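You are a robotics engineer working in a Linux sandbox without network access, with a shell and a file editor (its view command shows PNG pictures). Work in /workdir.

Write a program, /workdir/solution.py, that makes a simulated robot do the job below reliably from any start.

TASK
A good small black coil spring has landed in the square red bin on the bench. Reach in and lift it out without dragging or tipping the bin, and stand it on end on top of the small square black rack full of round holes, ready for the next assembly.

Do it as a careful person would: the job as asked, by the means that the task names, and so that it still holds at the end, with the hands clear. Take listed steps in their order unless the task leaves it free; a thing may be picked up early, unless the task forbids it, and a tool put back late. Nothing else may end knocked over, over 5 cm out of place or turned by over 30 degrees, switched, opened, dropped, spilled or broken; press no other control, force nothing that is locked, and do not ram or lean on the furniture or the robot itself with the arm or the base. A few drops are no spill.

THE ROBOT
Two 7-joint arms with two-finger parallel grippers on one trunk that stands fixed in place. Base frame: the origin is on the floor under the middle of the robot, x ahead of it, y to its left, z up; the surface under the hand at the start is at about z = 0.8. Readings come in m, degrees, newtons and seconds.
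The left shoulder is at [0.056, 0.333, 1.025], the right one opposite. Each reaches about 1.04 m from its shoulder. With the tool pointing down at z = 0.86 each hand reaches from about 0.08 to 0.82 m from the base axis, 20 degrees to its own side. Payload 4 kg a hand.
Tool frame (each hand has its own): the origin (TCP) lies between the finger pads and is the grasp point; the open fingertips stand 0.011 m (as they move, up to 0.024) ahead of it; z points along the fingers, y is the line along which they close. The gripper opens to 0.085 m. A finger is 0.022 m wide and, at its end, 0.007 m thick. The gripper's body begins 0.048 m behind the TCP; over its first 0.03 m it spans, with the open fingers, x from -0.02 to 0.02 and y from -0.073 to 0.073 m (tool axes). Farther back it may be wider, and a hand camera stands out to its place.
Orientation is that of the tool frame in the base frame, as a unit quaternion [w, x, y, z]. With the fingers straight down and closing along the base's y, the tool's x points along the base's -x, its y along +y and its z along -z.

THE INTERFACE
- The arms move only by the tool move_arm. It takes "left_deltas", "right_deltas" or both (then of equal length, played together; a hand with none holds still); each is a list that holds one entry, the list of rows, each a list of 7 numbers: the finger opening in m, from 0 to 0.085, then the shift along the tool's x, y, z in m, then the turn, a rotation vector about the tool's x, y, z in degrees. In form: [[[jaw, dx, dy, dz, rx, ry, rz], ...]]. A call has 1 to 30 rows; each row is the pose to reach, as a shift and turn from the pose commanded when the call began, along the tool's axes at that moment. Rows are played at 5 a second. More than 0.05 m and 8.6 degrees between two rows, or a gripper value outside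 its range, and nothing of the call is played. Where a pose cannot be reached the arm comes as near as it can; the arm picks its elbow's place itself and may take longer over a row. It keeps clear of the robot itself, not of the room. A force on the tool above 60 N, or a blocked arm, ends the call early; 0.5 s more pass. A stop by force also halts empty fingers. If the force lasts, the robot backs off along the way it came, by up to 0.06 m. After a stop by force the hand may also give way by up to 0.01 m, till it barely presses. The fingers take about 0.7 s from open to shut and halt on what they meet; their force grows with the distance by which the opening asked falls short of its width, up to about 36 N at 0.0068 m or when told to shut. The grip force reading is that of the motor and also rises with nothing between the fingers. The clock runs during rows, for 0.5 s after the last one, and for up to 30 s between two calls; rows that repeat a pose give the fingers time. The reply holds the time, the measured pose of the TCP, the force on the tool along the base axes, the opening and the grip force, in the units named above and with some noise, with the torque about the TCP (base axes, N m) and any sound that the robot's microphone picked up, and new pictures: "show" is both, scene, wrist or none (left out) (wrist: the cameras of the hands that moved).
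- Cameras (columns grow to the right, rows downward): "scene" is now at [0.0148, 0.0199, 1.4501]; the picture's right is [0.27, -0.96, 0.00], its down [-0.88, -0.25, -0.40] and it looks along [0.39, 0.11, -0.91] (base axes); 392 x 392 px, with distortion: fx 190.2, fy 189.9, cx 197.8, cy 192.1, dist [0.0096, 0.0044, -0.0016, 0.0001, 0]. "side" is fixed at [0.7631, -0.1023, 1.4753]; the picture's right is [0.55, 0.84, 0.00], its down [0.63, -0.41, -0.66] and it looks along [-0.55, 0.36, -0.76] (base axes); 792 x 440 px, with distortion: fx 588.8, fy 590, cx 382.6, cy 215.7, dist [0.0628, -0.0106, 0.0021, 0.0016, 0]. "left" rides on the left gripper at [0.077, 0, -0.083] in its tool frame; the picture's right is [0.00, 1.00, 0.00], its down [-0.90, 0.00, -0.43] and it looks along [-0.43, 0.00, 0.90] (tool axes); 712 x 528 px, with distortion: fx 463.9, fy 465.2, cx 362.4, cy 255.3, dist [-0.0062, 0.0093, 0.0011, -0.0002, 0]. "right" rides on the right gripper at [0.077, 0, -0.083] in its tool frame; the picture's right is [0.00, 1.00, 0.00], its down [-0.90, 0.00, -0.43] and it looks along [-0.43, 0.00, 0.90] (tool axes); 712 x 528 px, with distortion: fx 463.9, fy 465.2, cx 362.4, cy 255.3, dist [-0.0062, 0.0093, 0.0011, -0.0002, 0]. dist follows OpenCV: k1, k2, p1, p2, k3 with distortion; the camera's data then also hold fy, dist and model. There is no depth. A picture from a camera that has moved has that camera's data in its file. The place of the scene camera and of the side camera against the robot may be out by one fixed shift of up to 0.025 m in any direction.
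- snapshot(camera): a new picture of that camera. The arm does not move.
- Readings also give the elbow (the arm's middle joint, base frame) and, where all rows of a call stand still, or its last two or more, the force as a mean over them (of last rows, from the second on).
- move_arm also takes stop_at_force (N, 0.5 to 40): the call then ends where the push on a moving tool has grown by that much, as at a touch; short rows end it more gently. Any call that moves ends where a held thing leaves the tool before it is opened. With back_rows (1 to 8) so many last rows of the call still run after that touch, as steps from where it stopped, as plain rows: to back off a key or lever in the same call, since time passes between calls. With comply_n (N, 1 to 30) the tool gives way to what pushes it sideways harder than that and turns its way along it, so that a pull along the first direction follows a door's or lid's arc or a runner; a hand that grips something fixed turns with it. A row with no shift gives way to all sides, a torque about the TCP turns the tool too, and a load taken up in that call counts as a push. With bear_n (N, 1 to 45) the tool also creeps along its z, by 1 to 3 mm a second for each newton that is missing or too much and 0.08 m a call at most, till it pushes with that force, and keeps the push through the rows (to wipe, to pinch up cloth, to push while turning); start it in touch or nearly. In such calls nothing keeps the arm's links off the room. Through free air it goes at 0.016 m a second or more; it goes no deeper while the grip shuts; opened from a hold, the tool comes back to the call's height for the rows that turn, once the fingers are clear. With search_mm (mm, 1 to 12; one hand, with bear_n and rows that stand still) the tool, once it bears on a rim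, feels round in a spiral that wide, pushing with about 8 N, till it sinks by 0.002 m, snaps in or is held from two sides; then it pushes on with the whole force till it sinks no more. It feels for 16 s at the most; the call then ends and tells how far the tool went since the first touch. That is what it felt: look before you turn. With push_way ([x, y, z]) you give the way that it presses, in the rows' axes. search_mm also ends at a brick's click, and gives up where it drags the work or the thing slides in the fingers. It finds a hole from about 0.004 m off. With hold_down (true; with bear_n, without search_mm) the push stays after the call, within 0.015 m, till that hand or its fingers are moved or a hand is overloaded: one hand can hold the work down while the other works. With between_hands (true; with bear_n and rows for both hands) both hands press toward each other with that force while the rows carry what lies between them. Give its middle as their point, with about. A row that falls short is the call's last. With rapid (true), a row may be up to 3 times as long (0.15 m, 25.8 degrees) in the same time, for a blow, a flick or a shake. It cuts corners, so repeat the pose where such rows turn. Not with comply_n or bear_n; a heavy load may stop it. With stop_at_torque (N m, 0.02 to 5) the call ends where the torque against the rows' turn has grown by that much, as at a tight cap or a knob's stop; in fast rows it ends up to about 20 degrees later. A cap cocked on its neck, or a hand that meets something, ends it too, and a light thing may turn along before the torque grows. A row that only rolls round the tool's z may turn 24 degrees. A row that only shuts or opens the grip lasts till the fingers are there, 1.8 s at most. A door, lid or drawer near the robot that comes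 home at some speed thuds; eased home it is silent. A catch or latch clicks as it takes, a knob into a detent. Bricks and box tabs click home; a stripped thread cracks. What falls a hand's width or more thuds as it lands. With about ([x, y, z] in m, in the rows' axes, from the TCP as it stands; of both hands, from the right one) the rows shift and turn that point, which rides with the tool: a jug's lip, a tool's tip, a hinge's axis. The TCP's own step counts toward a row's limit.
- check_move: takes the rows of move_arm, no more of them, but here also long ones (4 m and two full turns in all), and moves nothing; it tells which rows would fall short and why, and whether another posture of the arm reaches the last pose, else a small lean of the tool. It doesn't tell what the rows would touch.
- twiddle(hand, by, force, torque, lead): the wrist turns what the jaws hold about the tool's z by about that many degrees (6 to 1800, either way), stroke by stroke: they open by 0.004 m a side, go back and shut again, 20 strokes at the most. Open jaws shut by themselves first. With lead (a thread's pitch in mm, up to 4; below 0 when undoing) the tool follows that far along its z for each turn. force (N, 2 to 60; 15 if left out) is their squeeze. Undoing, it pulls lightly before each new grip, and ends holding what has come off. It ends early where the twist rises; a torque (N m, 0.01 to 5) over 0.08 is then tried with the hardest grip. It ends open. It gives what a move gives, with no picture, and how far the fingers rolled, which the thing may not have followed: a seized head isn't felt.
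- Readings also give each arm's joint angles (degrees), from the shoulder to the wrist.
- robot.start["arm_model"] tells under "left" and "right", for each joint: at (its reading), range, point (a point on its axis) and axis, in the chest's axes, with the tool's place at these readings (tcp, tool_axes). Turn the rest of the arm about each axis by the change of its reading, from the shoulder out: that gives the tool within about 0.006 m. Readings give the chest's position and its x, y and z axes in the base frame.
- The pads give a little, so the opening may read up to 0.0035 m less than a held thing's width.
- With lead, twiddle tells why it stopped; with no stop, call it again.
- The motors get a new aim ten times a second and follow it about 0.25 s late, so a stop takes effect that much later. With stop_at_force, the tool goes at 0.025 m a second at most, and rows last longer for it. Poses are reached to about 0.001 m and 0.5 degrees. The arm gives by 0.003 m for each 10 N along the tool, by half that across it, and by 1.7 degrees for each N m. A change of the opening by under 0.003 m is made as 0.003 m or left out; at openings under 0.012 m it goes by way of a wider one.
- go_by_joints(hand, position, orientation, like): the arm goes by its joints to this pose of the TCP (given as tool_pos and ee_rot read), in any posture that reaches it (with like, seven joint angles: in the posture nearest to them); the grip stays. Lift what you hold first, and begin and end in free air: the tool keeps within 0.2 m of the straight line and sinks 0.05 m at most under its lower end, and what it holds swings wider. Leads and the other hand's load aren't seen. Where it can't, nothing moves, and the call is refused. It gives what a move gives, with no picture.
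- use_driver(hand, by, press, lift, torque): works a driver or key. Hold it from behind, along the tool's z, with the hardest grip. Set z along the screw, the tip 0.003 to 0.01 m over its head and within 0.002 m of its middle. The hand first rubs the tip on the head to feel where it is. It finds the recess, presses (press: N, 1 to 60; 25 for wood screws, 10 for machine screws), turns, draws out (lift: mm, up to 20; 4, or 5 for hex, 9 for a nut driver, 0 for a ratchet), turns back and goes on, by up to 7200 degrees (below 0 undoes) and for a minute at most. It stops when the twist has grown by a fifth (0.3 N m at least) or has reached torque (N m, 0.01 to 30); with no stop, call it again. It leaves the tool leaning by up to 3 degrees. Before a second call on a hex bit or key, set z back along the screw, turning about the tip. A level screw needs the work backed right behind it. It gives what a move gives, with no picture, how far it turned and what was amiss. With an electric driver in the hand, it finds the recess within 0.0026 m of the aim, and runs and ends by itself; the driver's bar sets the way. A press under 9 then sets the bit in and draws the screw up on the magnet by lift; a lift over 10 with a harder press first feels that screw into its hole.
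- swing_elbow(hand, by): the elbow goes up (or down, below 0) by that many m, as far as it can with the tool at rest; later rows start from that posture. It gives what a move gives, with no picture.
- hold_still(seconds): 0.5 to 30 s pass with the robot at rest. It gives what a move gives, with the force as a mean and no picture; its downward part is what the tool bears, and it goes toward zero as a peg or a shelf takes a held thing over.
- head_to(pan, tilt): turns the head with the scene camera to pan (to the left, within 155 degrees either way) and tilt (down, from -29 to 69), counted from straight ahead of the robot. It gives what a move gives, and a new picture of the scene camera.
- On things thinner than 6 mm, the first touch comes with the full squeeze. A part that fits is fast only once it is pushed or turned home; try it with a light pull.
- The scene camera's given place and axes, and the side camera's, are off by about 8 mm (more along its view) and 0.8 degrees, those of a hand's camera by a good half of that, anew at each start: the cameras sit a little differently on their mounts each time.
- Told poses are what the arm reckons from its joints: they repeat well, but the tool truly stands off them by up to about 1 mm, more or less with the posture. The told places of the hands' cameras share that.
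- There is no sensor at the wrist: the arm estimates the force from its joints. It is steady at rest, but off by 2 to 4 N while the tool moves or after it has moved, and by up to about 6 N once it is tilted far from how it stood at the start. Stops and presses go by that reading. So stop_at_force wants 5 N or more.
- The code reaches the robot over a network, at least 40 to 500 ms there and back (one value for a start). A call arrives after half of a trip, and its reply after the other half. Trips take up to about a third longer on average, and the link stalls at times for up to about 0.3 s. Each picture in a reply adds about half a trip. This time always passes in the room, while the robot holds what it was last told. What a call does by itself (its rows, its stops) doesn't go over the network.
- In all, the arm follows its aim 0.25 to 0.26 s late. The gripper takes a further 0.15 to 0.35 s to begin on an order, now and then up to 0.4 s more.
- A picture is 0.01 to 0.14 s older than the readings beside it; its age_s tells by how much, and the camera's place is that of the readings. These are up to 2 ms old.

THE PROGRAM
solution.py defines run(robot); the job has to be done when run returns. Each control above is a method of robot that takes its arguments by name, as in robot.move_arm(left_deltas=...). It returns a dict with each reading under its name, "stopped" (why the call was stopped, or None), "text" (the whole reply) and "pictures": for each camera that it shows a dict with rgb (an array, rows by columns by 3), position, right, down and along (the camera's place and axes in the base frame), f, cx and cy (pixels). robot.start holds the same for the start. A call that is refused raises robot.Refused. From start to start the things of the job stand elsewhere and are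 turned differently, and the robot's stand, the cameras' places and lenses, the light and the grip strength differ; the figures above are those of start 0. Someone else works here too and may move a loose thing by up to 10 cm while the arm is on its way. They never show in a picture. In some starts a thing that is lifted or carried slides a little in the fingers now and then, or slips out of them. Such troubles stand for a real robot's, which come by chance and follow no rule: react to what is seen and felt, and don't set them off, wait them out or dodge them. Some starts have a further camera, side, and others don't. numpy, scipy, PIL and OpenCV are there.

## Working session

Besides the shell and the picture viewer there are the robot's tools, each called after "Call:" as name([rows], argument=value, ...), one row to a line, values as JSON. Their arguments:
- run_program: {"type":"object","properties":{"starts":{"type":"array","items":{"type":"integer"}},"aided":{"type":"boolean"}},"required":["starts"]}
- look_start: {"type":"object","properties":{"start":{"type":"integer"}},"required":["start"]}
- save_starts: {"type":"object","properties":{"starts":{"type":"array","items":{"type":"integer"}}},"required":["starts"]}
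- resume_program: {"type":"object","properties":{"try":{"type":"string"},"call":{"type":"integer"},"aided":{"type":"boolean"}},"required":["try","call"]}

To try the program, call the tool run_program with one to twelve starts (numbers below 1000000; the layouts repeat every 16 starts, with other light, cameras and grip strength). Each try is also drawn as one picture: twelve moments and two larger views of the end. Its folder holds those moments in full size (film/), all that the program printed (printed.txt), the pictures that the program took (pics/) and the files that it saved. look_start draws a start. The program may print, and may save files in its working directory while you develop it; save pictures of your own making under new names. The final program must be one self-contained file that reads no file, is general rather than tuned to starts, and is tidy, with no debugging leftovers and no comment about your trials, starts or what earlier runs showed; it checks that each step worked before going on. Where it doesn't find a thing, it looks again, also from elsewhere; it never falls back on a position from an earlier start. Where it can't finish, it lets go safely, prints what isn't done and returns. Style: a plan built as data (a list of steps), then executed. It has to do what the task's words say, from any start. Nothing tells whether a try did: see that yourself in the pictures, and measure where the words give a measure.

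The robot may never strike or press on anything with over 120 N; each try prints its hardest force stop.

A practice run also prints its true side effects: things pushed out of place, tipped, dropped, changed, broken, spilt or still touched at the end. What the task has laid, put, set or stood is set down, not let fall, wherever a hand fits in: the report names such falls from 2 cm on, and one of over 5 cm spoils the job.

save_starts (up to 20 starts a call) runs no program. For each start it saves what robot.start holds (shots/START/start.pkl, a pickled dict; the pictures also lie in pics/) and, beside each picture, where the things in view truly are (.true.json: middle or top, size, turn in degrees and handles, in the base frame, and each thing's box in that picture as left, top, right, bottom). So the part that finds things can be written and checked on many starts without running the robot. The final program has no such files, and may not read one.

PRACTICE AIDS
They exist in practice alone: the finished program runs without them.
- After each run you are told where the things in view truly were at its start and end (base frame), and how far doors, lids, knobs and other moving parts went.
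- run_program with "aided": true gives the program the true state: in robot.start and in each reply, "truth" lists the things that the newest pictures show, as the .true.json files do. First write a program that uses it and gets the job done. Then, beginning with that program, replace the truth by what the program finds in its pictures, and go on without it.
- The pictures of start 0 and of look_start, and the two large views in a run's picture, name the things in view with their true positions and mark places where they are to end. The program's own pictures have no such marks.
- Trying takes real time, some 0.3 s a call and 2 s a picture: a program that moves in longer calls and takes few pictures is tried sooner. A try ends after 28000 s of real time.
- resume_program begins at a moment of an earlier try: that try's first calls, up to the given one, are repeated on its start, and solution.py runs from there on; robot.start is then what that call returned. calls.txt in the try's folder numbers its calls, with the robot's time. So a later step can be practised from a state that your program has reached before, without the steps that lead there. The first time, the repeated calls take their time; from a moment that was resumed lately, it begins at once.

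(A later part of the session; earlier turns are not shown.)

Call:
resume_program(try="runs/008_start6", call=49, aided=true)

```text
start 6: the program ran to its end; ended at 1377 s after 631 calls; force stops 0; side effects: spring tipped; picture: runs/009_start6/film.png
truly, at the start (base frame, m): coil spring middle [0.39, 0.05, 0.808], turned -90.0 degrees; black pin rack middle [0.508, -0.056, 0.807], turned -74.0 degrees; reject bin middle [0.39, 0.05, 0.825], turned -90.0 degrees; index card middle [0.525, 0.11, 0.801], turned -90.0 degrees; cylinder housing middle [0.545, 0.325, 0.814], turned -90.0 degrees; housing tray middle [0.545, 0.365, 0.814], turned -90.0 degrees; cylinder housing middle [0.545, 0.405, 0.814], turned -90.0 degrees; roller bearing middle [0.675, 0.325, 0.813], turned -90.0 degrees; bearing tray middle [0.675, 0.365, 0.814], turned -90.0 degrees; workpiece pallet middle [0.582, -0.21, 0.823], turned -90.0 degrees; housing cap middle [0.53, 0.475, 0.825], turned -90.0 degrees; roller bearing middle [0.675, 0.405, 0.813], turned -90.0 degrees; assembled cylinder middle [0.53, 0.475, 0.811], turned -90.0 degrees; clear spring tube middle [0.827, 0.009, 0.94], turned -90.0 degrees; housing cap middle [0.535, 0.55, 0.825], turned -90.0 degrees; assembled cylinder middle [0.535, 0.55, 0.811], turned -90.0 degrees
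truly, at the end (base frame, m): coil spring middle [0.412, 0.031, 0.81], turned -146.0 degrees; black pin rack middle [0.508, -0.056, 0.807], turned -74.0 degrees; reject bin middle [0.39, 0.05, 0.825], turned -90.0 degrees; index card middle [0.525, 0.11, 0.801], turned -90.0 degrees; cylinder housing middle [0.545, 0.325, 0.814], turned -90.0 degrees; housing tray middle [0.545, 0.365, 0.814], turned -90.0 degrees; cylinder housing middle [0.545, 0.405, 0.814], turned -90.0 degrees; roller bearing middle [0.675, 0.325, 0.813], turned -90.0 degrees; bearing tray middle [0.675, 0.365, 0.814], turned -90.0 degrees; housing cap middle [0.53, 0.475, 0.825], turned -90.0 degrees; roller bearing middle [0.675, 0.405, 0.813], turned -90.0 degrees; assembled cylinder middle [0.53, 0.475, 0.811], turned -90.0 degrees; clear spring tube middle [0.827, 0.009, 0.94], turned -90.0 degrees; housing cap middle [0.535, 0.55, 0.825], turned -90.0 degrees; assembled cylinder middle [0.535, 0.55, 0.811], turned -90.0 degrees; workpiece pallet middle [0.582, -0.21, 0.823], turned -90.0 degrees
truly, parts that move: magazine pusher slides from 0 (shut) to 52 (open) mm: -0 at the start, -0 to -0 on the way, -0 at the end; supply breaker turns from -30 (shut) to 30 (open) degrees: 30 at the start, 30 to 30 on the way, 30 at the end
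Could not find the spring: the spring is not in sight.
Could not find the spring: the spring is not in sight.
Could not find the spring: the spring is not in sight.
Could not find the spring: the spring is not in sight.
Could not find the spring: the spring is not in sight.
Could not find the spring: the spring is not in sight.
Could not find the spring: the spring is not in sight.
Could not find the spring: the spring is not in sight.
Could not find the spring: the spring is not in sight.
Could not find the spring: the spring is not in sight.
Could not find the spring: the spring is not in sight.
Could not find the spring: the spring is not in sight.
Could not find the spring: the spring is not in sight.
Could not find the spring: the spring is not in sight.
Could not find the spring: the spring is not in sight.
Giving up. Not done: find the spring; choose a grip; reach for the spring; grip the spring; lift the spring out; carry the spring to the rack; stand the spring on the rack; let go of the spring; check the result.
```

```bash
cd /workdir; cat > dev/tr.sh <<'E'
#!/bin/bash
# compact trace from the first search for the spring
sed -n "/STEP ${2:-find the spring}/,\$p" /workdir/runs/$1/trace.txt | grep -v -e 'snapshot' -e '^  cpu [0-9.]*$' | sed -e 's/_run_code\///; s/ F \[[^]]*\]//; s/stopped in row \([0-9]*\) ([a-z]* hand): \(.\{22\}\).*/STOP\1 \2/; s/  */ /g' | cut -c1-150
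E
chmod +x dev/tr.sh; dev/tr.sh $(ls runs | tail -1)
```

```text
STEP find the spring
 look_at/travel/move right t 141.1 [0.4184, 0.0464, 0.9192] [ -0. -19. -0.] w 0.0851 
 fit 1 [0.4126 0.0302 0.8102] L39 0.5
 fit 1 [0.3491 0.008 0.8102] L90 0.49
 fit 1 [0.3477 0.0929 0.8102] L93 0.4
 examine/travel/move right t 144.4 [0.4103, 0.0307, 0.8978] [ 0. -1. -0.] w 0.0851 
 examine/travel/move right t 149.8 [0.4126, 0.0332, 0.8955] [-90. -0. 0.] w 0.0851 
 fit 3 [0.4124 0.0307 0.8102] L40 0.46
 examine/travel/move right t 152.9 [0.3488, 0.0106, 0.8964] [-90. -0. -0.] w 0.0851 
 examine/travel/move right t 156.7 [0.351, 0.0108, 0.8966] [-135. -0. -0.] w 0.0851 
 fit 3 [0.349 0.0077 0.8102] L87 0.36
 look_at/travel/move right t 163.4 [0.3971, 0.0453, 0.9615] [ -0. -14. 0.] w 0.0851 
 fit 1 [0.4134 0.0334 0.8072] L151 0.41
 fit 1 [ 0.4788 -0.0443 0.8072] L148 0.45
 fit 1 [0.3482 0.0068 0.8072] L88 0.43
 look_at/travel/move right t 167.2 [0.5029, -0.0558, 0.9239] [ 0. -5. -0.] w 0.0851 
 look_at/travel/move right t 170.4 [0.3968, -0.0936, 0.9615] [ 0. -13. -0.] w 0.0851 
 fit 1 [ 0.478 -0.0396 0.805 ] S 0.52
 fit 1 [ 0.4909 -0.0857 0.805 ] S 0.44
 fit 1 [ 0.4247 -0.0101 0.8072] L5 0.42
 fit 1 [ 0.3995 -0.0097 0.8072] L86 0.4
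 fit 1 [ 0.3517 -0.0095 0.8072] L88 0.41
 look_at/travel/move right t 174.4 [0.2571, 0.0465, 0.9612] [ 0. -13. -0.] w 0.0851 
 fit 1 [ 0.2533 -0.0409 0.8072] L91 0.38
 fit 1 [ 0.2533 -0.0303 0.8072] L92 0.36
 fit 1 [0.253 0.1312 0.8072] L88 0.37
 look_at/travel/move right t 179.2 [0.5369, 0.0449, 0.9602] [ -0. -14. 0.] w 0.0851 
 fit 1 [ 0.476 -0.0405 0.8072] L20 0.52
 fit 1 [ 0.5249 -0.0286 0.8072] L107 0.48
 fit 1 [ 0.4991 -0.0348 0.8072] L30 0.38
 look_at/travel/move right t 183.4 [0.396, 0.1863, 0.9613] [ 0. -14. 0.] w 0.0851 
 look_at/travel/move right t 187.4 [0.2563, -0.0945, 0.9608] [ 0. -13. -0.] w 0.0851 
 fit 1 [ 0.2545 -0.1762 0.8072] L-2 0.4
 fit 1 [ 0.2533 -0.1652 0.8072] L91 0.38
 fit 1 [ 0.2544 -0.1388 0.8072] L-3 0.41
 fit 1 [ 0.2532 -0.1229 0.8072] L91 0.36
 look_at/travel/move right t 192.3 [0.5368, -0.0945, 0.961] [ 0. -13. -0.] w 0.0851 
 fit 1 [ 0.5252 -0.0233 0.8072] L145 0.38
 fit 1 [ 0.5602 -0.1279 0.8072] L2 0.36
 fit 1 [ 0.475 -0.0395 0.8072] L116 0.37
 fit 1 [ 0.5367 -0.0647 0.8072] L113 0.38
 look_at/travel/move right t 198.0 [0.2579, 0.1877, 0.9622] [ -0. -14. 0.] w 0.0851 
 fit 1 [0.2533 0.2485 0.8072] L88 0.37
 fit 1 [0.2535 0.1054 0.8072] L91 0.38
 look_at/travel/move right t 202.4 [0.4836, 0.1854, 0.9787] [ 0. 1. -0.] w 0.0851 
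 fit 1 [0.602 0.1036 0.8072] L91 0.45
 examine/travel/move right t 207.1 [0.5991, 0.1031, 0.894] [-0. -0. -0.] w 0.0851 
 examine/travel/move right t 212.3 [0.6021, 0.1067, 0.8936] [-90. -0. -0.] w 0.0851 
 fit 3 [0.6045 0.1019 0.805 ] S 0.24
 SETBACK the spring is not in sight
 cpu 9.7 [0.3895 0.0503 0.85 ] 0.0
STEP find the spring
 look_at/travel/move right t 217.7 [0.4112, 0.05, 0.9189] [ -0. -19. -0.] w 0.0851 
 fit 1 [0.4125 0.03 0.8102] L31 0.52
 fit 1 [0.3481 0.0083 0.8102] L84 0.5
 fit 1 [0.3478 0.0925 0.8102] L96 0.44
 examine/travel/move right t 221.2 [0.4094, 0.0303, 0.8973] [ 0. -1. 0.] w 0.0851 
 examine/travel/move right t 226.7 [0.4128, 0.0324, 0.8959] [-90. -1. -0.] w 0.0851 
 fit 3 [0.4123 0.0306 0.8102] L40 0.47
 examine/travel/move right t 229.9 [0.348, 0.0111, 0.896] [-90. -1. 0.] w 0.0851 
 examine/travel/move right t 233.9 [0.35, 0.0113, 0.8969] [-135. -0. -0.] w 0.0851 
 fit 3 [0.348 0.0084 0.8102] L85 0.33
 fit 1 [0.3478 0.0925 0.8102] L96 0.44
 look_at/travel/move right t 240.8 [0.3972, 0.0459, 0.9613] [ 0. -14. -0.] w 0.0851 
 fit 1 [0.4138 0.0308 0.8072] L61 0.42
 fit 1 [0.435 0.0071 0.8072] L-4 0.43
 fit 1 [0.3484 0.007 0.8072] L88 0.5
 fit 1 [ 0.4762 -0.0394 0.8072] L-166 0.54
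 look_at/travel/move right t 244.5 [0.5029, -0.057, 0.9237] [-0. -5. -0.] w 0.0851 
 look_at/travel/move right t 247.7 [0.3965, -0.0929, 0.9619] [ 0. -13. -0.] w 0.0851 
 fit 1 [ 0.478 -0.0394 0.805 ] S 0.52
 fit 1 [ 0.491 -0.0857 0.805 ] S 0.44
 fit 1 [ 0.4093 -0.0093 0.8072] L86 0.41
 fit 1 [ 0.4091 -0.0093 0.8072] L86 0.41
 fit 1 [ 0.3516 -0.0092 0.8072] L88 0.4
 fit 1 [ 0.3749 -0.0093 0.8072] L87 0.39
 fit 1 [ 0.3805 -0.0093 0.8072] L87 0.42
 examine/travel/move right t 251.7 [0.3775, -0.0099, 0.8935] [-0. -1. 0.] w 0.0851 
 examine/travel/move right t 256.9 [0.3803, -0.0062, 0.8937] [-90. -1. 0.] w 0.0851 
 fit 3 [ 0.3799 -0.0078 0.805 ] S 0.15
 look_at/travel/move right t 262.2 [0.2573, 0.0465, 0.9609] [ 0. -14. -0.] w 0.0851 
 fit 1 [ 0.2536 -0.0341 0.8072] L92 0.37
 fit 1 [0.253 0.1339 0.8072] L89 0.4
 fit 1 [ 0.1676 -0.0273 0.8072] L88 0.39
 look_at/travel/move right t 266.9 [0.5366, 0.0443, 0.9621] [ 0. -14. -0.] w 0.0851 
 fit 1 [ 0.476 -0.041 0.8072] L19 0.53
 fit 1 [ 0.5249 -0.0287 0.8072] L106 0.48
 fit 1 [ 0.4997 -0.0352 0.8072] L17 0.41
 look_at/travel/move right t 271.1 [0.397, 0.1872, 0.9599] [ -0. -13. 0.] w 0.0851 
 look_at/travel/move right t 275.2 [0.2572, -0.0942, 0.9619] [ 0. -14. -0.] w 0.0851 
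 fit 1 [ 0.2535 -0.1806 0.8072] L90 0.37
 fit 1 [ 0.2534 -0.1602 0.8072] L91 0.37
 fit 1 [ 0.2534 -0.1524 0.8072] L91 0.37
 look_at/travel/move right t 280.0 [0.5373, -0.0933, 0.961] [ 0. -14. -0.] w 0.0851 
 fit 1 [ 0.5254 -0.0236 0.8072] L144 0.39
 fit 1 [ 0.6032 -0.1293 0.8072] L91 0.38
 fit 1 [ 0.584 -0.1294 0.8072] L90 0.36
 fit 1 [ 0.5369 -0.0649 0.8072] L113 0.38
 look_at/travel/move right t 285.7 [0.256, 0.1857, 0.9596] [ -0. -13. 0.] w 0.0851 
 fit 1 [0.2533 0.1084 0.8072] L91 0.37
 fit 1 [0.253 0.2438 0.8072] L89 0.39
 fit 1 [0.2533 0.0987 0.8072] L91 0.39
 look_at/travel/move right t 290.2 [0.4836, 0.1861, 0.9795] [0. 1. 0.] w 0.0851 
 fit 1 [0.6101 0.2012 0.8072] L2 0.35
 SETBACK the spring is not in sight
 cpu 9.9 [0.3898 0.0503 0.85 ] 0.0
STEP find the spring
 look_at/travel/move right t 294.3 [0.4109, 0.0509, 0.9192] [ 0. -19. -0.] w 0.0851 
 fit 1 [0.4126 0.0301 0.8102] L35 0.51
 fit 1 [0.3476 0.0087 0.8102] L85 0.5
 fit 1 [0.3483 0.0928 0.8102] L98 0.4
 examine/travel/move right t 297.7 [0.4095, 0.0298, 0.8958] [-0. -1. -0.] w 0.0851 
 examine/travel/move right t 303.0 [0.413, 0.0336, 0.8964] [-90. -0. 0.] w 0.0851 
 fit 3 [0.4125 0.0306 0.8102] L37 0.49
 examine/travel/move right t 308.5 [0.3507, 0.0085, 0.8966] [-180. -0. 0.] w 0.0851 
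 examine/travel/move right t 312.4 [0.3499, 0.0108, 0.8964] [-135. -0. -0.] w 0.0851 
 fit 3 [0.3481 0.0064 0.8102] L87 0.33
 look_at/travel/move right t 319.1 [0.3965, 0.0459, 0.9611] [ -0. -13. 0.] w 0.0851 
 fit 1 [0.4128 0.0339 0.8072] L163 0.41
 fit 1 [ 0.4786 -0.0442 0.8072] L148 0.43
 fit 1 [0.3484 0.0069 0.8072] L90 0.45
 look_at/travel/move right t 322.8 [0.5034, -0.0561, 0.9244] [ 0. -6. -0.] w 0.0851 
 look_at/travel/move right t 326.0 [0.3968, -0.0938, 0.9609] [ -0. -13. 0.] w 0.0851 
 fit 1 [ 0.478 -0.0393 0.805 ] S 0.53
 fit 1 [ 0.4673 -0.0436 0.805 ] S 0.35
 fit 1 [ 0.4911 -0.0856 0.805 ] S 0.46
 fit 1 [ 0.409 -0.0094 0.8072] L86 0.41
 fit 1 [ 0.3793 -0.0093 0.8072] L87 0.39
 fit 1 [ 0.3524 -0.0094 0.8072] L88 0.42
 examine/travel/move right t 329.9 [0.3487, -0.009, 0.8938] [ 0. -1. -0.] w 0.0851 
 examine/travel/move right t 335.4 [0.3528, -0.0067, 0.8939] [-90. -1. 0.] w 0.0851 
 fit 3 [ 0.3522 -0.0079 0.805 ] S 0.19
 look_at/travel/move right t 340.9 [0.2563, 0.047, 0.9604] [ -0. -13. 0.] w 0.0851 
 fit 1 [ 0.2534 -0.0362 0.8072] L92 0.4
 fit 1 [0.2529 0.1285 0.8072] L88 0.39
 fit 1 [0.2529 0.135 0.8072] L88 0.4
 fit 1 [ 0.1671 -0.0248 0.8072] L88 0.39
 look_at/travel/move right t 345.7 [0.5369, 0.0457, 0.9624] [ -0. -13. -0.] w 0.0851 
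 fit 1 [ 0.4763 -0.0409 0.8072] L19 0.55
 fit 1 [ 0.5253 -0.0289 0.8072] L108 0.49
 fit 1 [ 0.6033 -0.0363 0.8072] L96 0.37
 fit 1 [ 0.5001 -0.0349 0.8072] L10 0.4
 look_at/travel/move right t 349.9 [0.3961, 0.1854, 0.9602] [ 0. -13. -0.] w 0.0851 
 look_at/travel/move right t 353.9 [0.2568, -0.0936, 0.9619] [ 0. -13. -0.] w 0.0851 
 fit 1 [ 0.2534 -0.1751 0.8072] L90 0.38
 fit 1 [ 0.2533 -0.1631 0.8072] L91 0.37
 look_at/travel/move right t 358.8 [0.5367, -0.0955, 0.9614] [ -0. -14. 0.] w 0.0851 
 fit 1 [ 0.5253 -0.0234 0.8072] L144 0.39
 fit 1 [ 0.5629 -0.1279 0.8072] L1 0.35
 fit 1 [ 0.475 -0.039 0.8072] L111 0.42
 fit 1 [ 0.5368 -0.0646 0.8072] L115 0.37
 look_at/travel/move right t 364.6 [0.2567, 0.1869, 0.9629] [ -0. -14. -0.] w 0.0851 
 fit 1 [0.2542 0.2501 0.8072] L4 0.43
 examine/travel/move right t 368.7 [0.2518, 0.2502, 0.8933] [ 0. -0. 0.] w 0.0851 
 examine/travel/move right t 374.2 [0.2537, 0.2527, 0.8938] [-90. -0. 0.] w 0.0851 
 fit 3 [0.2533 0.2516 0.8072] L94 0.13
 look_at/travel/move right t 379.6 [0.4827, 0.1853, 0.9789] [-0. 2. -0.] w 0.0851 
 fit 1 [0.6027 0.1025 0.8072] L1 0.38
 SETBACK the spring is not in sight
 cpu 10.5 [0.3898 0.0503 0.85 ] 0.0
STEP find the spring
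 look_at/travel/move right t 383.7 [0.4117, 0.0504, 0.9202] [ 0. -19. -0.] w 0.0851 
 fit 1 [0.4124 0.0312 0.8102] L57 0.46
 fit 1 [0.3486 0.0085 0.8102] L85 0.46
 fit 1 [0.3478 0.0927 0.8102] L95 0.43
 examine/travel/move right t 389.5 [0.3495, 0.0118, 0.8967] [-90. -0. 0.] w 0.0851 
 examine/travel/move right t 394.9 [0.351, 0.0081, 0.8963] [-180. -1. 0.] w 0.0851 
 fit 3 [0.3486 0.0059 0.8102] L87 0.36
 examine/travel/move right t 402.9 [0.4075, 0.0302, 0.8966] [-6. -0. 0.] w 0.0851 
 examine/travel/move right t 404.4 [0.4097, 0.031, 0.8965] [-0. -0. 0.] w 0.0851 
 examine/travel/move right t 409.6 [0.4125, 0.0343, 0.897] [-90. -0. 0.] w 0.0851 
 fit 3 [0.4123 0.0308 0.8102] L41 0.47
 fit 1 [0.3478 0.0927 0.8102] L95 0.43
 look_at/travel/move right t 415.1 [0.3966, 0.0458, 0.9613] [ -0. -14. 0.] w 0.0851 
 fit 1 [0.4128 0.0336 0.8072] L164 0.42
 fit 1 [ 0.4787 -0.045 0.8072] L161 0.47
 fit 1 [0.3482 0.007 0.8072] L87 0.46
 look_at/travel/move right t 419.0 [0.5037, -0.0559, 0.9234] [ 0. -6. 0.] w 0.0851 
 look_at/travel/move right t 422.2 [0.3963, -0.0937, 0.9613] [ -0. -13. -0.] w 0.0851 
 fit 1 [ 0.478 -0.0395 0.805 ] S 0.54
 fit 1 [ 0.4672 -0.0431 0.805 ] S 0.36
 fit 1 [ 0.4243 -0.01 0.8072] L5 0.42
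 fit 1 [ 0.3514 -0.0093 0.8072] L88 0.42
 fit 1 [ 0.3805 -0.0094 0.8072] L88 0.4
 examine/travel/move right t 426.2 [0.4208, -0.0099, 0.8936] [-0. -1. -0.] w 0.0851 
 examine/travel/move right t 431.4 [0.4249, -0.0073, 0.8935] [-90. -0. -0.] w 0.0851 
 fit 3 [ 0.4263 -0.0083 0.805 ] S 0.18
 look_at/travel/move right t 436.9 [0.2563, 0.0471, 0.9608] [ -0. -13. 0.] w 0.0851 
 fit 1 [ 0.2535 -0.0067 0.8072] L91 0.39
 fit 1 [ 0.2546 -0.0385 0.8072] L-2 0.41
 fit 1 [0.2532 0.139 0.8072] L88 0.38
 look_at/travel/move right t 441.8 [0.5368, 0.0456, 0.9612] [ -0. -13. 0.] w 0.0851 
 fit 1 [ 0.4762 -0.0408 0.8072] L19 0.54
 fit 1 [ 0.5252 -0.0289 0.8072] L106 0.49
 fit 1 [ 0.5001 -0.0353 0.8072] L17 0.37
 look_at/travel/move right t 446.1 [0.3965, 0.1864, 0.9626] [ -0. -13. -0.] w 0.0851 
 look_at/travel/move right t 450.2 [0.2572, -0.0942, 0.9613] [ -0. -14. -0.] w 0.0851 
 fit 1 [ 0.2535 -0.1787 0.8072] L92 0.38
 fit 1 [ 0.2535 -0.1575 0.8072] L91 0.39
 fit 1 [ 0.2541 -0.0024 0.8072] L5 0.42
 examine/travel/move right t 454.3 [0.2505, -0.0028, 0.8931] [ 0. -1. -0.] w 0.0851 
 examine/travel/move right t 459.8 [0.2543, 0.0001, 0.8933] [-90. -0. -0.] w 0.0851 
 fit 3 [ 0.2546 -0.0016 0.805 ] S 0.13
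 look_at/travel/move right t 465.2 [0.5369, -0.0936, 0.9617] [ -0. -13. -0.] w 0.0851 
 fit 1 [ 0.6021 -0.1276 0.8072] L1 0.35
 fit 1 [ 0.5602 -0.1278 0.8072] L2 0.35
 fit 1 [ 0.5251 -0.0232 0.8072] L144 0.4
 fit 1 [ 0.4747 -0.0404 0.8072] L133 0.39
 fit 1 [ 0.5365 -0.0647 0.8072] L113 0.39
 fit 1 [ 0.4879 -0.0808 0.8072] L1 0.42
 look_at/travel/move right t 470.9 [0.2557, 0.1851, 0.9603] [ 0. -14. 0.] w 0.0851 
 fit 1 [0.2529 0.2424 0.8072] L89 0.4
 look_at/travel/move right t 475.3 [0.4834, 0.1853, 0.9794] [ 0. 1. -0.] w 0.0851 
 SETBACK the spring is not in sight
 cpu 10.9 [0.3898 0.0503 0.85 ] 0.0
STEP find the spring
 look_at/travel/move right t 479.4 [0.411, 0.0507, 0.9198] [ -0. -19. -0.] w 0.0851 
 fit 1 [0.4123 0.0303 0.8102] L35 0.5
 fit 1 [0.3482 0.0083 0.8102] L83 0.47
 fit 1 [0.3471 0.0926 0.8102] L95 0.4
 examine/travel/move right t 482.9 [0.4093, 0.0304, 0.8964] [-0. -0. 0.] w 0.0851 
 examine/travel/move right t 488.1 [0.4123, 0.0333, 0.8965] [-90. -0. 0.] w 0.0851 
 fit 3 [0.4123 0.0307 0.8102] L36 0.49
 examine/travel/move right t 491.2 [0.3485, 0.0113, 0.8962] [-90. -0. -0.] w 0.0851 
 examine/travel/move right t 495.1 [0.3499, 0.0102, 0.8966] [-135. -1. -0.] w 0.0851 
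 fit 3 [0.3482 0.0079 0.8102] L83 0.33
 look_at/travel/move right t 501.9 [0.3969, 0.0464, 0.9611] [ -0. -13. 0.] w 0.0851 
 fit 1 [0.413 0.0319 0.8072] L69 0.44
 fit 1 [ 0.4788 -0.0447 0.8072] L161 0.45
 fit 1 [0.4354 0.007 0.8072] L167 0.4
 fit 1 [0.3485 0.0069 0.8072] L87 0.44
 look_at/travel/move right t 505.6 [0.503, -0.0567, 0.9232] [ 0. -6. -0.] w 0.0851 
 look_at/travel/move right t 508.8 [0.3962, -0.0935, 0.962] [ 0. -13. 0.] w 0.0851 
 fit 1 [ 0.4779 -0.0397 0.805 ] S 0.52
 fit 1 [ 0.4894 -0.0867 0.8072] L105 0.45
 fit 1 [ 0.4241 -0.0101 0.8072] L5 0.42
 fit 1 [ 0.3514 -0.0095 0.8072] L88 0.43
 examine/travel/move right t 512.5 [0.349, -0.0085, 0.8939] [-0. -1. -0.] w 0.0851 
 examine/travel/move right t 517.7 [0.3515, -0.0064, 0.8935] [-90. -1. 0.] w 0.0851 
 fit 3 [ 0.3503 -0.0076 0.805 ] S 0.21
 look_at/travel/move right t 523.0 [0.2566, 0.0465, 0.9612] [ -0. -13. 0.] w 0.0851 
 fit 1 [ 0.2535 -0.0337 0.8072] L92 0.38
 fit 1 [ 0.1672 -0.021 0.8072] L87 0.39
 fit 1 [ 0.2533 -0.0185 0.8072] L91 0.37
 fit 1 [0.2531 0.1304 0.8072] L88 0.38
 look_at/travel/move right t 527.9 [0.5369, 0.0465, 0.9607] [ 0. -14. 0.] w 0.0851 
 fit 1 [ 0.4759 -0.0406 0.8072] L19 0.53
 fit 1 [ 0.6028 -0.0358 0.8072] L96 0.36
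 fit 1 [ 0.525 -0.029 0.8072] L106 0.47
 fit 1 [ 0.4995 -0.0342 0.8072] L11 0.37
 look_at/travel/move right t 532.2 [0.397, 0.1866, 0.9608] [ -0. -13. 0.] w 0.0851 
 look_at/travel/move right t 536.3 [0.2576, -0.0949, 0.961] [ 0. -13. -0.] w 0.0851 
 fit 1 [ 0.2533 -0.1799 0.8072] L91 0.37
 fit 1 [ 0.2532 -0.1609 0.8072] L91 0.36
 fit 1 [ 0.2532 -0.1525 0.8072] L91 0.37
 fit 1 [ 0.1673 -0.1689 0.8072] L92 0.35
 look_at/travel/move right t 541.2 [0.5371, -0.093, 0.9613] [ 0. -13. -0.] w 0.0851 
 fit 1 [ 0.603 -0.1291 0.8072] L91 0.39
 fit 1 [ 0.525 -0.0236 0.8072] L144 0.4
 fit 1 [ 0.4749 -0.0402 0.8072] L129 0.39
 fit 1 [ 0.5364 -0.065 0.8072] L111 0.37
 look_at/travel/move right t 546.9 [0.2563, 0.186, 0.9614] [ 0. -13. -0.] w 0.0851 
 fit 1 [0.2224 0.1231 0.8072] L96 0.39
 fit 1 [0.2532 0.2516 0.8072] L88 0.39
 look_at/travel/move right t 551.4 [0.4838, 0.1849, 0.9783] [-0. 1. 0.] w 0.0851 
 fit 1 [0.6018 0.1028 0.8072] L-2 0.37
 SETBACK the spring is not in sight
 cpu 9.7 [0.3898 0.0503 0.85 ] 0.0
STEP find the spring
 look_at/travel/move right t 555.3 [0.4117, 0.0513, 0.9192] [ 0. -19. -0.] w 0.0851 
 fit 1 [0.4128 0.0303 0.8102] L40 0.45
 fit 1 [0.3486 0.0077 0.8102] L93 0.47
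 fit 1 [0.4327 0.0072 0.8102] L94 0.38
 examine/travel/move right t 561.2 [0.348, 0.0105, 0.8959] [-90. -0. 0.] w 0.0851 
 examine/travel/move right t 565.0 [0.3513, 0.0101, 0.8965] [-135. -1. 0.] w 0.0851 
 fit 3 [0.3482 0.0081 0.8102] L87 0.37
 examine/travel/move right t 572.1 [0.4095, 0.0299, 0.8964] [ 0. -0. -0.] w 0.0851 
< truncated lines 278-520 >
....9612] [ -0. -13. 0.] w 0.0851 
 fit 1 [ 0.5247 -0.0235 0.8072] L144 0.35
 fit 1 [ 0.4745 -0.04 0.8072] L124 0.4
 fit 1 [ 0.4877 -0.0811 0.8072] L6 0.41
 look_at/travel/move right t 940.9 [0.2558, 0.1865, 0.963] [ 0. -13. -0.] w 0.0851 
 fit 1 [0.2224 0.1234 0.8072] L98 0.39
 fit 1 [0.2542 0.2556 0.8072] L5 0.42
 fit 1 [0.2533 0.265 0.8072] L87 0.4
 look_at/travel/move right t 945.5 [0.4837, 0.1858, 0.9785] [ 0. 1. -0.] w 0.0851 
 SETBACK the spring is not in sight
 cpu 10.1 [0.3895 0.0507 0.85 ] 0.0
STEP find the spring
 look_at/travel/move right t 949.6 [0.4103, 0.0513, 0.9197] [ -0. -19. 0.] w 0.0851 
 fit 1 [0.4123 0.0304 0.8102] L35 0.51
 fit 1 [0.349 0.0082 0.8102] L87 0.52
 fit 1 [0.4336 0.0074 0.8102] L-7 0.37
 examine/travel/move right t 955.4 [0.3499, 0.0112, 0.8963] [-90. -0. -0.] w 0.0851 
 examine/travel/move right t 960.8 [0.3521, 0.0082, 0.8965] [-180. -0. -0.] w 0.0851 
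 fit 3 [0.3489 0.0061 0.8102] L87 0.36
 examine/travel/move right t 969.0 [0.4066, 0.0293, 0.8966] [-6. -0. -0.] w 0.0851 
 examine/travel/move right t 970.5 [0.41, 0.0304, 0.8963] [-0. -1. -0.] w 0.0851 
 examine/travel/move right t 975.7 [0.4123, 0.0333, 0.8967] [-90. -0. -0.] w 0.0851 
 fit 3 [0.4123 0.0309 0.8102] L40 0.48
 look_at/travel/move right t 981.0 [0.3965, 0.0466, 0.9611] [ 0. -13. -0.] w 0.0851 
 fit 1 [0.4129 0.0306 0.8072] L52 0.45
 fit 1 [ 0.4765 -0.0392 0.8072] L110 0.55
 fit 1 [0.4457 0.0027 0.8072] L-3 0.37
 fit 1 [0.3489 0.0073 0.8072] L89 0.41
 look_at/travel/move right t 984.7 [0.5028, -0.0573, 0.9245] [-0. -5. 0.] w 0.0851 
 look_at/travel/move right t 987.8 [0.3967, -0.0937, 0.9616] [ 0. -14. -0.] w 0.0851 
 fit 1 [ 0.478 -0.0394 0.805 ] S 0.51
 fit 1 [ 0.4909 -0.0856 0.805 ] S 0.44
 fit 1 [ 0.4239 -0.01 0.8072] L4 0.42
 examine/travel/move right t 991.4 [0.4211, -0.0103, 0.8932] [-0. -1. -0.] w 0.0851 
 examine/travel/move right t 996.6 [0.424, -0.0061, 0.8938] [-90. -0. -0.] w 0.0851 
 fit 3 [ 0.4243 -0.0092 0.8072] L3 0.2
 look_at/travel/move right t 1001.9 [0.2565, 0.0452, 0.9611] [ 0. -13. 0.] w 0.0851 
 fit 1 [ 0.2534 -0.0406 0.8072] L91 0.36
 fit 1 [0.253 0.1347 0.8072] L90 0.37
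 fit 1 [ 0.2532 -0.0254 0.8072] L91 0.36
 fit 1 [ 0.1672 -0.0012 0.8072] L90 0.35
 look_at/travel/move right t 1006.6 [0.5369, 0.0463, 0.961] [ 0. -14. 0.] w 0.0851 
 fit 1 [ 0.4762 -0.0407 0.8072] L19 0.55
 fit 1 [ 0.5251 -0.029 0.8072] L106 0.47
 fit 1 [ 0.4999 -0.0349 0.8072] L17 0.38
 fit 1 [0.5488 0.0926 0.8072] L94 0.37
 look_at/travel/move right t 1010.8 [0.3967, 0.1859, 0.9624] [ 0. -14. -0.] w 0.0851 
 look_at/travel/move right t 1014.9 [0.2556, -0.0933, 0.9608] [ 0. -14. -0.] w 0.0851 
 fit 1 [ 0.2534 -0.1742 0.8072] L91 0.42
 fit 1 [ 0.2532 -0.1572 0.8072] L91 0.37
 fit 1 [ 0.1669 -0.1442 0.8072] L90 0.35
 fit 1 [ 0.253 -0.0221 0.8072] L89 0.4
 look_at/travel/move right t 1019.7 [0.5371, -0.0948, 0.9616] [ -0. -14. 0.] w 0.0851 
 fit 1 [ 0.5246 -0.0233 0.8072] L152 0.38
 fit 1 [ 0.475 -0.039 0.8072] L108 0.4
 fit 1 [ 0.5369 -0.0645 0.8072] L114 0.38
 look_at/travel/move right t 1025.3 [0.2566, 0.1854, 0.96] [ -0. -13. 0.] w 0.0851 
 fit 1 [0.2533 0.2488 0.8072] L90 0.39
 fit 1 [0.2532 0.2325 0.8072] L89 0.38
 look_at/travel/move right t 1029.7 [0.4825, 0.1871, 0.9791] [0. 2. 0.] w 0.0851 
 SETBACK the spring is not in sight
 cpu 9.2 [0.3898 0.05 0.85 ] 0.0
STEP find the spring
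 look_at/travel/move right t 1033.9 [0.4116, 0.0502, 0.9188] [ 0. -20. -1.] w 0.0851 
 fit 1 [0.4126 0.0305 0.8102] L40 0.45
 fit 1 [0.3485 0.0084 0.8102] L90 0.52
 examine/travel/move right t 1039.7 [0.349, 0.0117, 0.8963] [-90. -1. -0.] w 0.0851 
 examine/travel/move right t 1045.2 [0.351, 0.0081, 0.8967] [180. -0. -0.] w 0.0851 
 fit 3 [0.3487 0.0062 0.8102] L86 0.35
 examine/travel/move right t 1053.1 [0.4056, 0.029, 0.8966] [-12. -0. -0.] w 0.0851 
 examine/travel/move right t 1054.7 [0.4095, 0.0308, 0.8961] [ 0. -1. -0.] w 0.0851 
 examine/travel/move right t 1060.1 [0.4125, 0.0335, 0.8973] [-90. -0. -0.] w 0.0851 
 fit 3 [0.4124 0.0307 0.8102] L34 0.48
 look_at/travel/move right t 1065.4 [0.3975, 0.0464, 0.9604] [ -0. -14. 0.] w 0.0851 
 fit 1 [0.4126 0.0316 0.8072] L117 0.51
 fit 1 [ 0.4776 -0.0446 0.8072] L-171 0.47
 fit 1 [0.348 0.0067 0.8072] L90 0.5
 fit 1 [0.4374 0.0064 0.8072] L162 0.37
 look_at/travel/move right t 1069.4 [0.5029, -0.0567, 0.9243] [ 0. -6. -0.] w 0.0851 
 look_at/travel/move right t 1072.6 [0.3959, -0.0928, 0.9615] [ -0. -13. 0.] w 0.0851 
 fit 1 [ 0.4782 -0.0395 0.805 ] S 0.53
 fit 1 [ 0.4896 -0.0868 0.8072] L104 0.47
 fit 1 [ 0.4093 -0.0096 0.8072] L86 0.41
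 fit 1 [ 0.3995 -0.0096 0.8072] L86 0.4
 fit 1 [ 0.352 -0.0094 0.8072] L88 0.41
 look_at/travel/move right t 1076.6 [0.2575, 0.0464, 0.9614] [ -0. -14. -0.] w 0.0851 
 fit 1 [ 0.2546 -0.0365 0.8072] L-3 0.39
 fit 1 [0.2539 0.1337 0.8072] L5 0.41
 fit 1 [ 0.2535 -0.0297 0.8072] L92 0.37
 fit 1 [0.253 0.1263 0.8072] L90 0.37
 look_at/travel/move right t 1081.5 [0.5364, 0.0462, 0.9612] [ -0. -13. 0.] w 0.0851 
 fit 1 [ 0.4761 -0.041 0.8072] L19 0.51
 fit 1 [ 0.525 -0.0287 0.8072] L107 0.47
 fit 1 [ 0.4998 -0.0349 0.8072] L11 0.38
 look_at/travel/move right t 1085.7 [0.3962, 0.1852, 0.9619] [ 0. -14. 0.] w 0.0851 
 look_at/travel/move right t 1089.9 [0.2571, -0.0938, 0.9604] [ 0. -14. -0.] w 0.0851 
 fit 1 [ 0.2538 -0.1788 0.8072] L91 0.39
 fit 1 [ 0.2537 -0.1656 0.8072] L92 0.38
 fit 1 [ 0.2537 -0.1551 0.8072] L91 0.38
 fit 1 [ 0.2547 -0.1456 0.8072] L-2 0.41
 look_at/travel/move right t 1094.8 [0.5367, -0.0949, 0.9616] [ -0. -14. 0.] w 0.0851 
 fit 1 [ 0.525 -0.0234 0.8072] L146 0.38
 fit 1 [ 0.4748 -0.0394 0.8072] L119 0.36
 look_at/travel/move right t 1100.5 [0.2568, 0.186, 0.9616] [ -0. -14. 0.] w 0.0851 
 fit 1 [0.253 0.2667 0.8072] L87 0.42
 fit 1 [0.253 0.244 0.8072] L89 0.37
 fit 1 [0.2533 0.1053 0.8072] L91 0.37
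 look_at/travel/move right t 1105.1 [0.4827, 0.1865, 0.9798] [ 0. 2. -0.] w 0.0851 
 fit 1 [0.6019 0.1038 0.8072] L92 0.45
 fit 1 [0.6019 0.1521 0.8072] L-0 0.36
 examine/travel/move right t 1109.7 [0.5995, 0.1041, 0.8934] [-0. -0. -0.] w 0.0851 
 examine/travel/move right t 1115.0 [0.6019, 0.1067, 0.8936] [-90. -0. 0.] w 0.0851 
 fit 3 [0.6048 0.1019 0.805 ] S 0.24
 SETBACK the spring is not in sight
 cpu 10.4 [0.3898 0.0503 0.85 ] 0.0
STEP find the spring
 look_at/travel/move right t 1120.5 [0.4116, 0.0494, 0.919] [ 0. -19. -0.] w 0.0851 
 fit 1 [0.4123 0.0285 0.8102] L13 0.36
 fit 1 [0.3482 0.0084 0.8102] L91 0.51
 fit 1 [0.3478 0.0925 0.8102] L97 0.41
 examine/travel/move right t 1126.3 [0.3483, 0.012, 0.8976] [-90. -1. 0.] w 0.0851 
 examine/travel/move right t 1131.7 [0.3512, 0.008, 0.8955] [-180. -0. -0.] w 0.0851 
 fit 3 [0.3485 0.0059 0.8102] L87 0.35
 look_at/travel/move right t 1139.3 [0.3933, 0.0438, 0.9576] [-12. -12. 0.] w 0.0851 
 look_at/travel/move right t 1140.9 [0.3973, 0.0462, 0.9616] [ 0. -13. -0.] w 0.0851 
 fit 1 [0.4127 0.0319 0.8072] L67 0.48
 fit 1 [ 0.4761 -0.0394 0.8072] L-166 0.52
 fit 1 [0.4364 0.0069 0.8072] L-9 0.36
 fit 1 [0.3485 0.0078 0.8072] L89 0.51
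 look_at/travel/move right t 1144.6 [0.5027, -0.0563, 0.9236] [ 0. -6. -0.] w 0.0851 
 look_at/travel/move right t 1147.9 [0.3964, -0.093, 0.9606] [ -0. -14. -0.] w 0.0851 
 fit 1 [ 0.4778 -0.0397 0.805 ] S 0.53
 fit 1 [ 0.4907 -0.0858 0.805 ] S 0.44
 fit 1 [ 0.424 -0.0101 0.8072] L-0 0.42
 fit 1 [ 0.3518 -0.0096 0.8072] L87 0.42
 examine/travel/move right t 1151.6 [0.4219, -0.0106, 0.8934] [-0. -1. 0.] w 0.0851 
 examine/travel/move right t 1156.8 [0.4233, -0.007, 0.8942] [-90. -0. -0.] w 0.0851 
 fit 3 [ 0.4253 -0.009 0.8072] L4 0.19
 look_at/travel/move right t 1162.3 [0.2566, 0.0455, 0.9607] [ 0. -13. -0.] w 0.0851 
 fit 1 [ 0.2531 -0.0332 0.8072] L92 0.37
 fit 1 [ 0.2531 -0.0333 0.8072] L91 0.37
 fit 1 [0.2529 0.1362 0.8072] L88 0.38
 look_at/travel/move right t 1167.3 [0.537, 0.046, 0.9604] [ 0. -14. -0.] w 0.0851 
 fit 1 [ 0.4762 -0.041 0.8072] L19 0.54
 fit 1 [ 0.5218 -0.0293 0.8072] L26 0.37
 fit 1 [ 0.5003 -0.0349 0.8072] L7 0.36
 look_at/travel/move right t 1171.5 [0.3965, 0.1862, 0.9616] [ 0. -14. -0.] w 0.0851 
 look_at/travel/move right t 1175.6 [0.2568, -0.0936, 0.9621] [ 0. -13. -0.] w 0.0851 
 fit 1 [ 0.2536 -0.1771 0.8072] L92 0.37
 fit 1 [ 0.2533 -0.1616 0.8072] L91 0.39
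 fit 1 [ 0.1673 -0.1617 0.8072] L92 0.35
 look_at/travel/move right t 1180.6 [0.5367, -0.0939, 0.9606] [ 0. -14. -0.] w 0.0851 
 fit 1 [ 0.5957 -0.1292 0.8072] L92 0.36
 fit 1 [ 0.5249 -0.0233 0.8072] L151 0.39
 fit 1 [ 0.537 -0.0649 0.8072] L110 0.38
 fit 1 [ 0.4751 -0.039 0.8072] L108 0.41
 look_at/travel/move right t 1186.4 [0.2567, 0.1857, 0.9604] [ -0. -14. 0.] w 0.0851 
 fit 1 [0.2541 0.249 0.8072] L1 0.41
 fit 1 [0.2533 0.2687 0.8072] L88 0.4
 fit 1 [0.2531 0.2371 0.8072] L89 0.38
 look_at/travel/move right t 1190.8 [0.483, 0.1867, 0.9794] [0. 1. 0.] w 0.0851 
 SETBACK the spring is not in sight
 cpu 10.2 [0.3898 0.0503 0.85 ] 0.0
STEP find the spring
 look_at/travel/move right t 1195.2 [0.4121, 0.0504, 0.9192] [ 0. -19. -0.] w 0.0851 
 fit 1 [0.4124 0.0303 0.8102] L35 0.47
 fit 1 [0.3467 0.0092 0.8102] L3 0.49
 fit 1 [0.3481 0.0923 0.8102] L95 0.43
 examine/travel/move right t 1203.2 [0.3535, 0.012, 0.8982] [-168. -1. -0.] w 0.0851 
 examine/travel/move right t 1204.9 [0.3499, 0.0091, 0.8961] [180. -0. -0.] w 0.0851 
 examine/travel/move right t 1208.8 [0.3485, 0.0112, 0.8969] [-135. -1. -0.] w 0.0851 
 fit 3 [0.347 0.0085 0.8102] L5 0.32
 examine/travel/move right t 1215.9 [0.4095, 0.0306, 0.8961] [-0. -0. 0.] w 0.0851 
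 examine/travel/move right t 1221.2 [0.4126, 0.0327, 0.8974] [-90. -1. 0.] w 0.0851 
 fit 3 [0.4124 0.0309 0.8102] L39 0.47
 examine/travel/move right t 1227.0 [0.3515, 0.0931, 0.8959] [180. -0. 0.] w 0.0851 
 examine/travel/move right t 1229.8 [0.3289, 0.0922, 0.9005] [-180. -16. -0.] w 0.0851 
 fit 3 [0.3479 0.0937 0.808 ] S 0.21
 look_at/travel/move right t 1237.4 [0.3944, 0.0473, 0.9587] [ -6. -14. 0.] w 0.0851 
 look_at/travel/move right t 1238.9 [0.397, 0.0459, 0.9612] [ -0. -14. -0.] w 0.0851 
 fit 1 [0.4128 0.0318 0.8072] L68 0.45
 fit 1 [ 0.4762 -0.0394 0.8072] L-167 0.49
 fit 1 [0.3485 0.0073 0.8072] L90 0.42
 look_at/travel/move right t 1242.7 [0.5031, -0.0563, 0.9241] [-0. -6. 0.] w 0.0851 
 look_at/travel/move right t 1246.0 [0.3965, -0.0936, 0.9614] [ -0. -13. 0.] w 0.0851 
 fit 1 [ 0.4778 -0.0396 0.805 ] S 0.53
 fit 1 [ 0.4893 -0.0868 0.8072] L104 0.45
 fit 1 [ 0.4244 -0.0101 0.8072] L5 0.42
 look_at/travel/move right t 1249.8 [0.2574, 0.0461, 0.9618] [ -0. -14. 0.] w 0.0851 
 fit 1 [ 0.2532 -0.0289 0.8072] L90 0.37
 fit 1 [0.2531 0.1261 0.8072] L90 0.38
 fit 1 [ 0.2532 -0.008 0.8072] L88 0.38
 look_at/travel/move right t 1254.6 [0.5363, 0.0454, 0.9614] [ -0. -14. 0.] w 0.0851 
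 fit 1 [ 0.4762 -0.0412 0.8072] L19 0.53
 fit 1 [ 0.5251 -0.0288 0.8072] L106 0.49
 fit 1 [ 0.5002 -0.0351 0.8072] L8 0.38
 look_at/travel/move right t 1258.8 [0.3968, 0.1871, 0.9617] [ 0. -13. -0.] w 0.0851 
 look_at/travel/move right t 1262.9 [0.2573, -0.0946, 0.962] [ -0. -13. 0.] w 0.0851 
 fit 1 [ 0.2535 -0.1798 0.8072] L91 0.37
 fit 1 [ 0.2534 -0.1715 0.8072] L90 0.37
 fit 1 [ 0.2534 -0.1503 0.8072] L92 0.36
 look_at/travel/move right t 1268.0 [0.5362, -0.0936, 0.9617] [ -0. -13. 0.] w 0.0851 
 fit 1 [ 0.5246 -0.0237 0.8072] L150 0.38
 fit 1 [ 0.5367 -0.0648 0.8072] L114 0.39
 fit 1 [ 0.475 -0.0402 0.8072] L128 0.39
 fit 1 [ 0.4884 -0.0812 0.8072] L-3 0.39
 look_at/travel/move right t 1273.7 [0.257, 0.1863, 0.9625] [ 0. -13. -0.] w 0.0851 
 fit 1 [0.2533 0.2665 0.8072] L87 0.4
 look_at/travel/move right t 1278.1 [0.4833, 0.1856, 0.979] [ 0. 1. -0.] w 0.0851 
 fit 1 [0.6018 0.1035 0.8072] L92 0.43
 examine/travel/move right t 1282.7 [0.5985, 0.104, 0.8935] [ 0. -0. -0.] w 0.0851 
 examine/travel/move right t 1288.2 [0.6016, 0.1059, 0.8938] [-90. -0. 0.] w 0.0851 
 fit 3 [0.6047 0.1021 0.805 ] S 0.24
 SETBACK the spring is not in sight
 cpu 10.5 [0.3898 0.0503 0.85 ] 0.0
STEP find the spring
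 look_at/travel/move right t 1293.7 [0.4118, 0.0509, 0.9189] [ 0. -19. -0.] w 0.0851 
 fit 1 [0.4125 0.0306 0.8102] L40 0.46
 fit 1 [0.3482 0.0084 0.8102] L93 0.49
 fit 1 [0.3475 0.0929 0.8102] L96 0.42
 examine/travel/move right t 1299.5 [0.3483, 0.0113, 0.8966] [-90. -0. 0.] w 0.0851 
 examine/travel/move right t 1304.9 [0.351, 0.0086, 0.8968] [180. -0. 0.] w 0.0851 
 fit 3 [0.347 0.0085 0.8102] L6 0.33
 examine/travel/move right t 1313.0 [0.4054, 0.0287, 0.896] [-11. -0. -0.] w 0.0851 
 examine/travel/move right t 1314.6 [0.4096, 0.0311, 0.8961] [-0. -1. -0.] w 0.0851 
 examine/travel/move right t 1319.9 [0.4129, 0.0331, 0.8969] [-90. -0. -0.] w 0.0851 
 fit 3 [0.4125 0.0308 0.8102] L36 0.46
 fit 1 [0.3475 0.0929 0.8102] L96 0.42
 look_at/travel/move right t 1325.4 [0.3966, 0.0462, 0.9613] [ 0. -13. -0.] w 0.0851 
 fit 1 [0.4129 0.0307 0.8072] L55 0.42
 fit 1 [ 0.476 -0.0397 0.8072] L-166 0.52
 fit 1 [0.3486 0.0074 0.8072] L95 0.41
 fit 1 [0.4391 0.0044 0.8072] L75 0.36
 look_at/travel/move right t 1329.3 [0.5032, -0.0563, 0.924] [ 0. -6. 0.] w 0.0851 
 look_at/travel/move right t 1332.5 [0.3962, -0.0937, 0.9616] [ -0. -13. 0.] w 0.0851 
 fit 1 [ 0.4779 -0.0393 0.805 ] S 0.54
 fit 1 [ 0.4666 -0.0422 0.8072] L107 0.36
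 fit 1 [ 0.4908 -0.0854 0.805 ] S 0.46
 fit 1 [ 0.424 -0.0099 0.8072] L-1 0.42
 fit 1 [ 0.3946 -0.01 0.8072] L-2 0.37
 fit 1 [ 0.3702 -0.0092 0.8072] L89 0.4
 fit 1 [ 0.352 -0.0092 0.8072] L88 0.42
 examine/travel/move right t 1336.5 [0.349, -0.0091, 0.8936] [ 0. -1. -0.] w 0.0851 
 examine/travel/move right t 1342.0 [0.3522, -0.0064, 0.8936] [-90. -0. -0.] w 0.0851 
 fit 3 [ 0.3506 -0.0079 0.805 ] S 0.21
 look_at/travel/move right t 1347.4 [0.2568, 0.0464, 0.9613] [ 0. -13. -0.] w 0.0851 
 fit 1 [ 0.2535 -0.0374 0.8072] L91 0.38
 fit 1 [0.253 0.1336 0.8072] L88 0.39
 fit 1 [ 0.2535 -0.0238 0.8072] L91 0.38
 look_at/travel/move right t 1352.2 [0.5366, 0.0458, 0.9602] [ 0. -14. -0.] w 0.0851 
 fit 1 [ 0.476 -0.0406 0.8072] L19 0.56
 fit 1 [ 0.6027 -0.0357 0.8072] L95 0.36
 fit 1 [ 0.525 -0.0287 0.8072] L104 0.48
 fit 1 [ 0.4996 -0.0344 0.8072] L16 0.39
 look_at/travel/move right t 1356.4 [0.3971, 0.1865, 0.9617] [ -0. -14. 0.] w 0.0851 
 look_at/travel/move right t 1360.6 [0.2556, -0.093, 0.9611] [ 0. -14. -0.] w 0.0851 
 fit 1 [ 0.2534 -0.1746 0.8072] L91 0.38
 fit 1 [ 0.2533 -0.16 0.8072] L91 0.38
 fit 1 [ 0.2532 -0.1264 0.8072] L91 0.35
 fit 1 [ 0.2539 -0.0282 0.8072] L5 0.41
 fit 1 [ 0.253 -0.0238 0.8072] L89 0.38
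 look_at/travel/move right t 1365.6 [0.537, -0.0952, 0.9617] [ -0. -13. 0.] w 0.0851 
 fit 1 [ 0.5253 -0.0234 0.8072] L144 0.39
 fit 1 [ 0.603 -0.129 0.8072] L91 0.39
 fit 1 [ 0.4749 -0.0399 0.8072] L124 0.39
 fit 1 [ 0.5366 -0.0649 0.8072] L111 0.37
 look_at/travel/move right t 1371.4 [0.2572, 0.1864, 0.9618] [ -0. -13. 0.] w 0.0851 
 fit 1 [0.2532 0.2444 0.8072] L91 0.39
 fit 1 [0.2542 0.2688 0.8072] L3 0.41
 look_at/travel/move right t 1375.9 [0.4829, 0.1866, 0.9791] [ 0. 1. -0.] w 0.0851 
 SETBACK the spring is not in sight
 cpu 10.7 [0.3898 0.0503 0.85 ] 0.0
```

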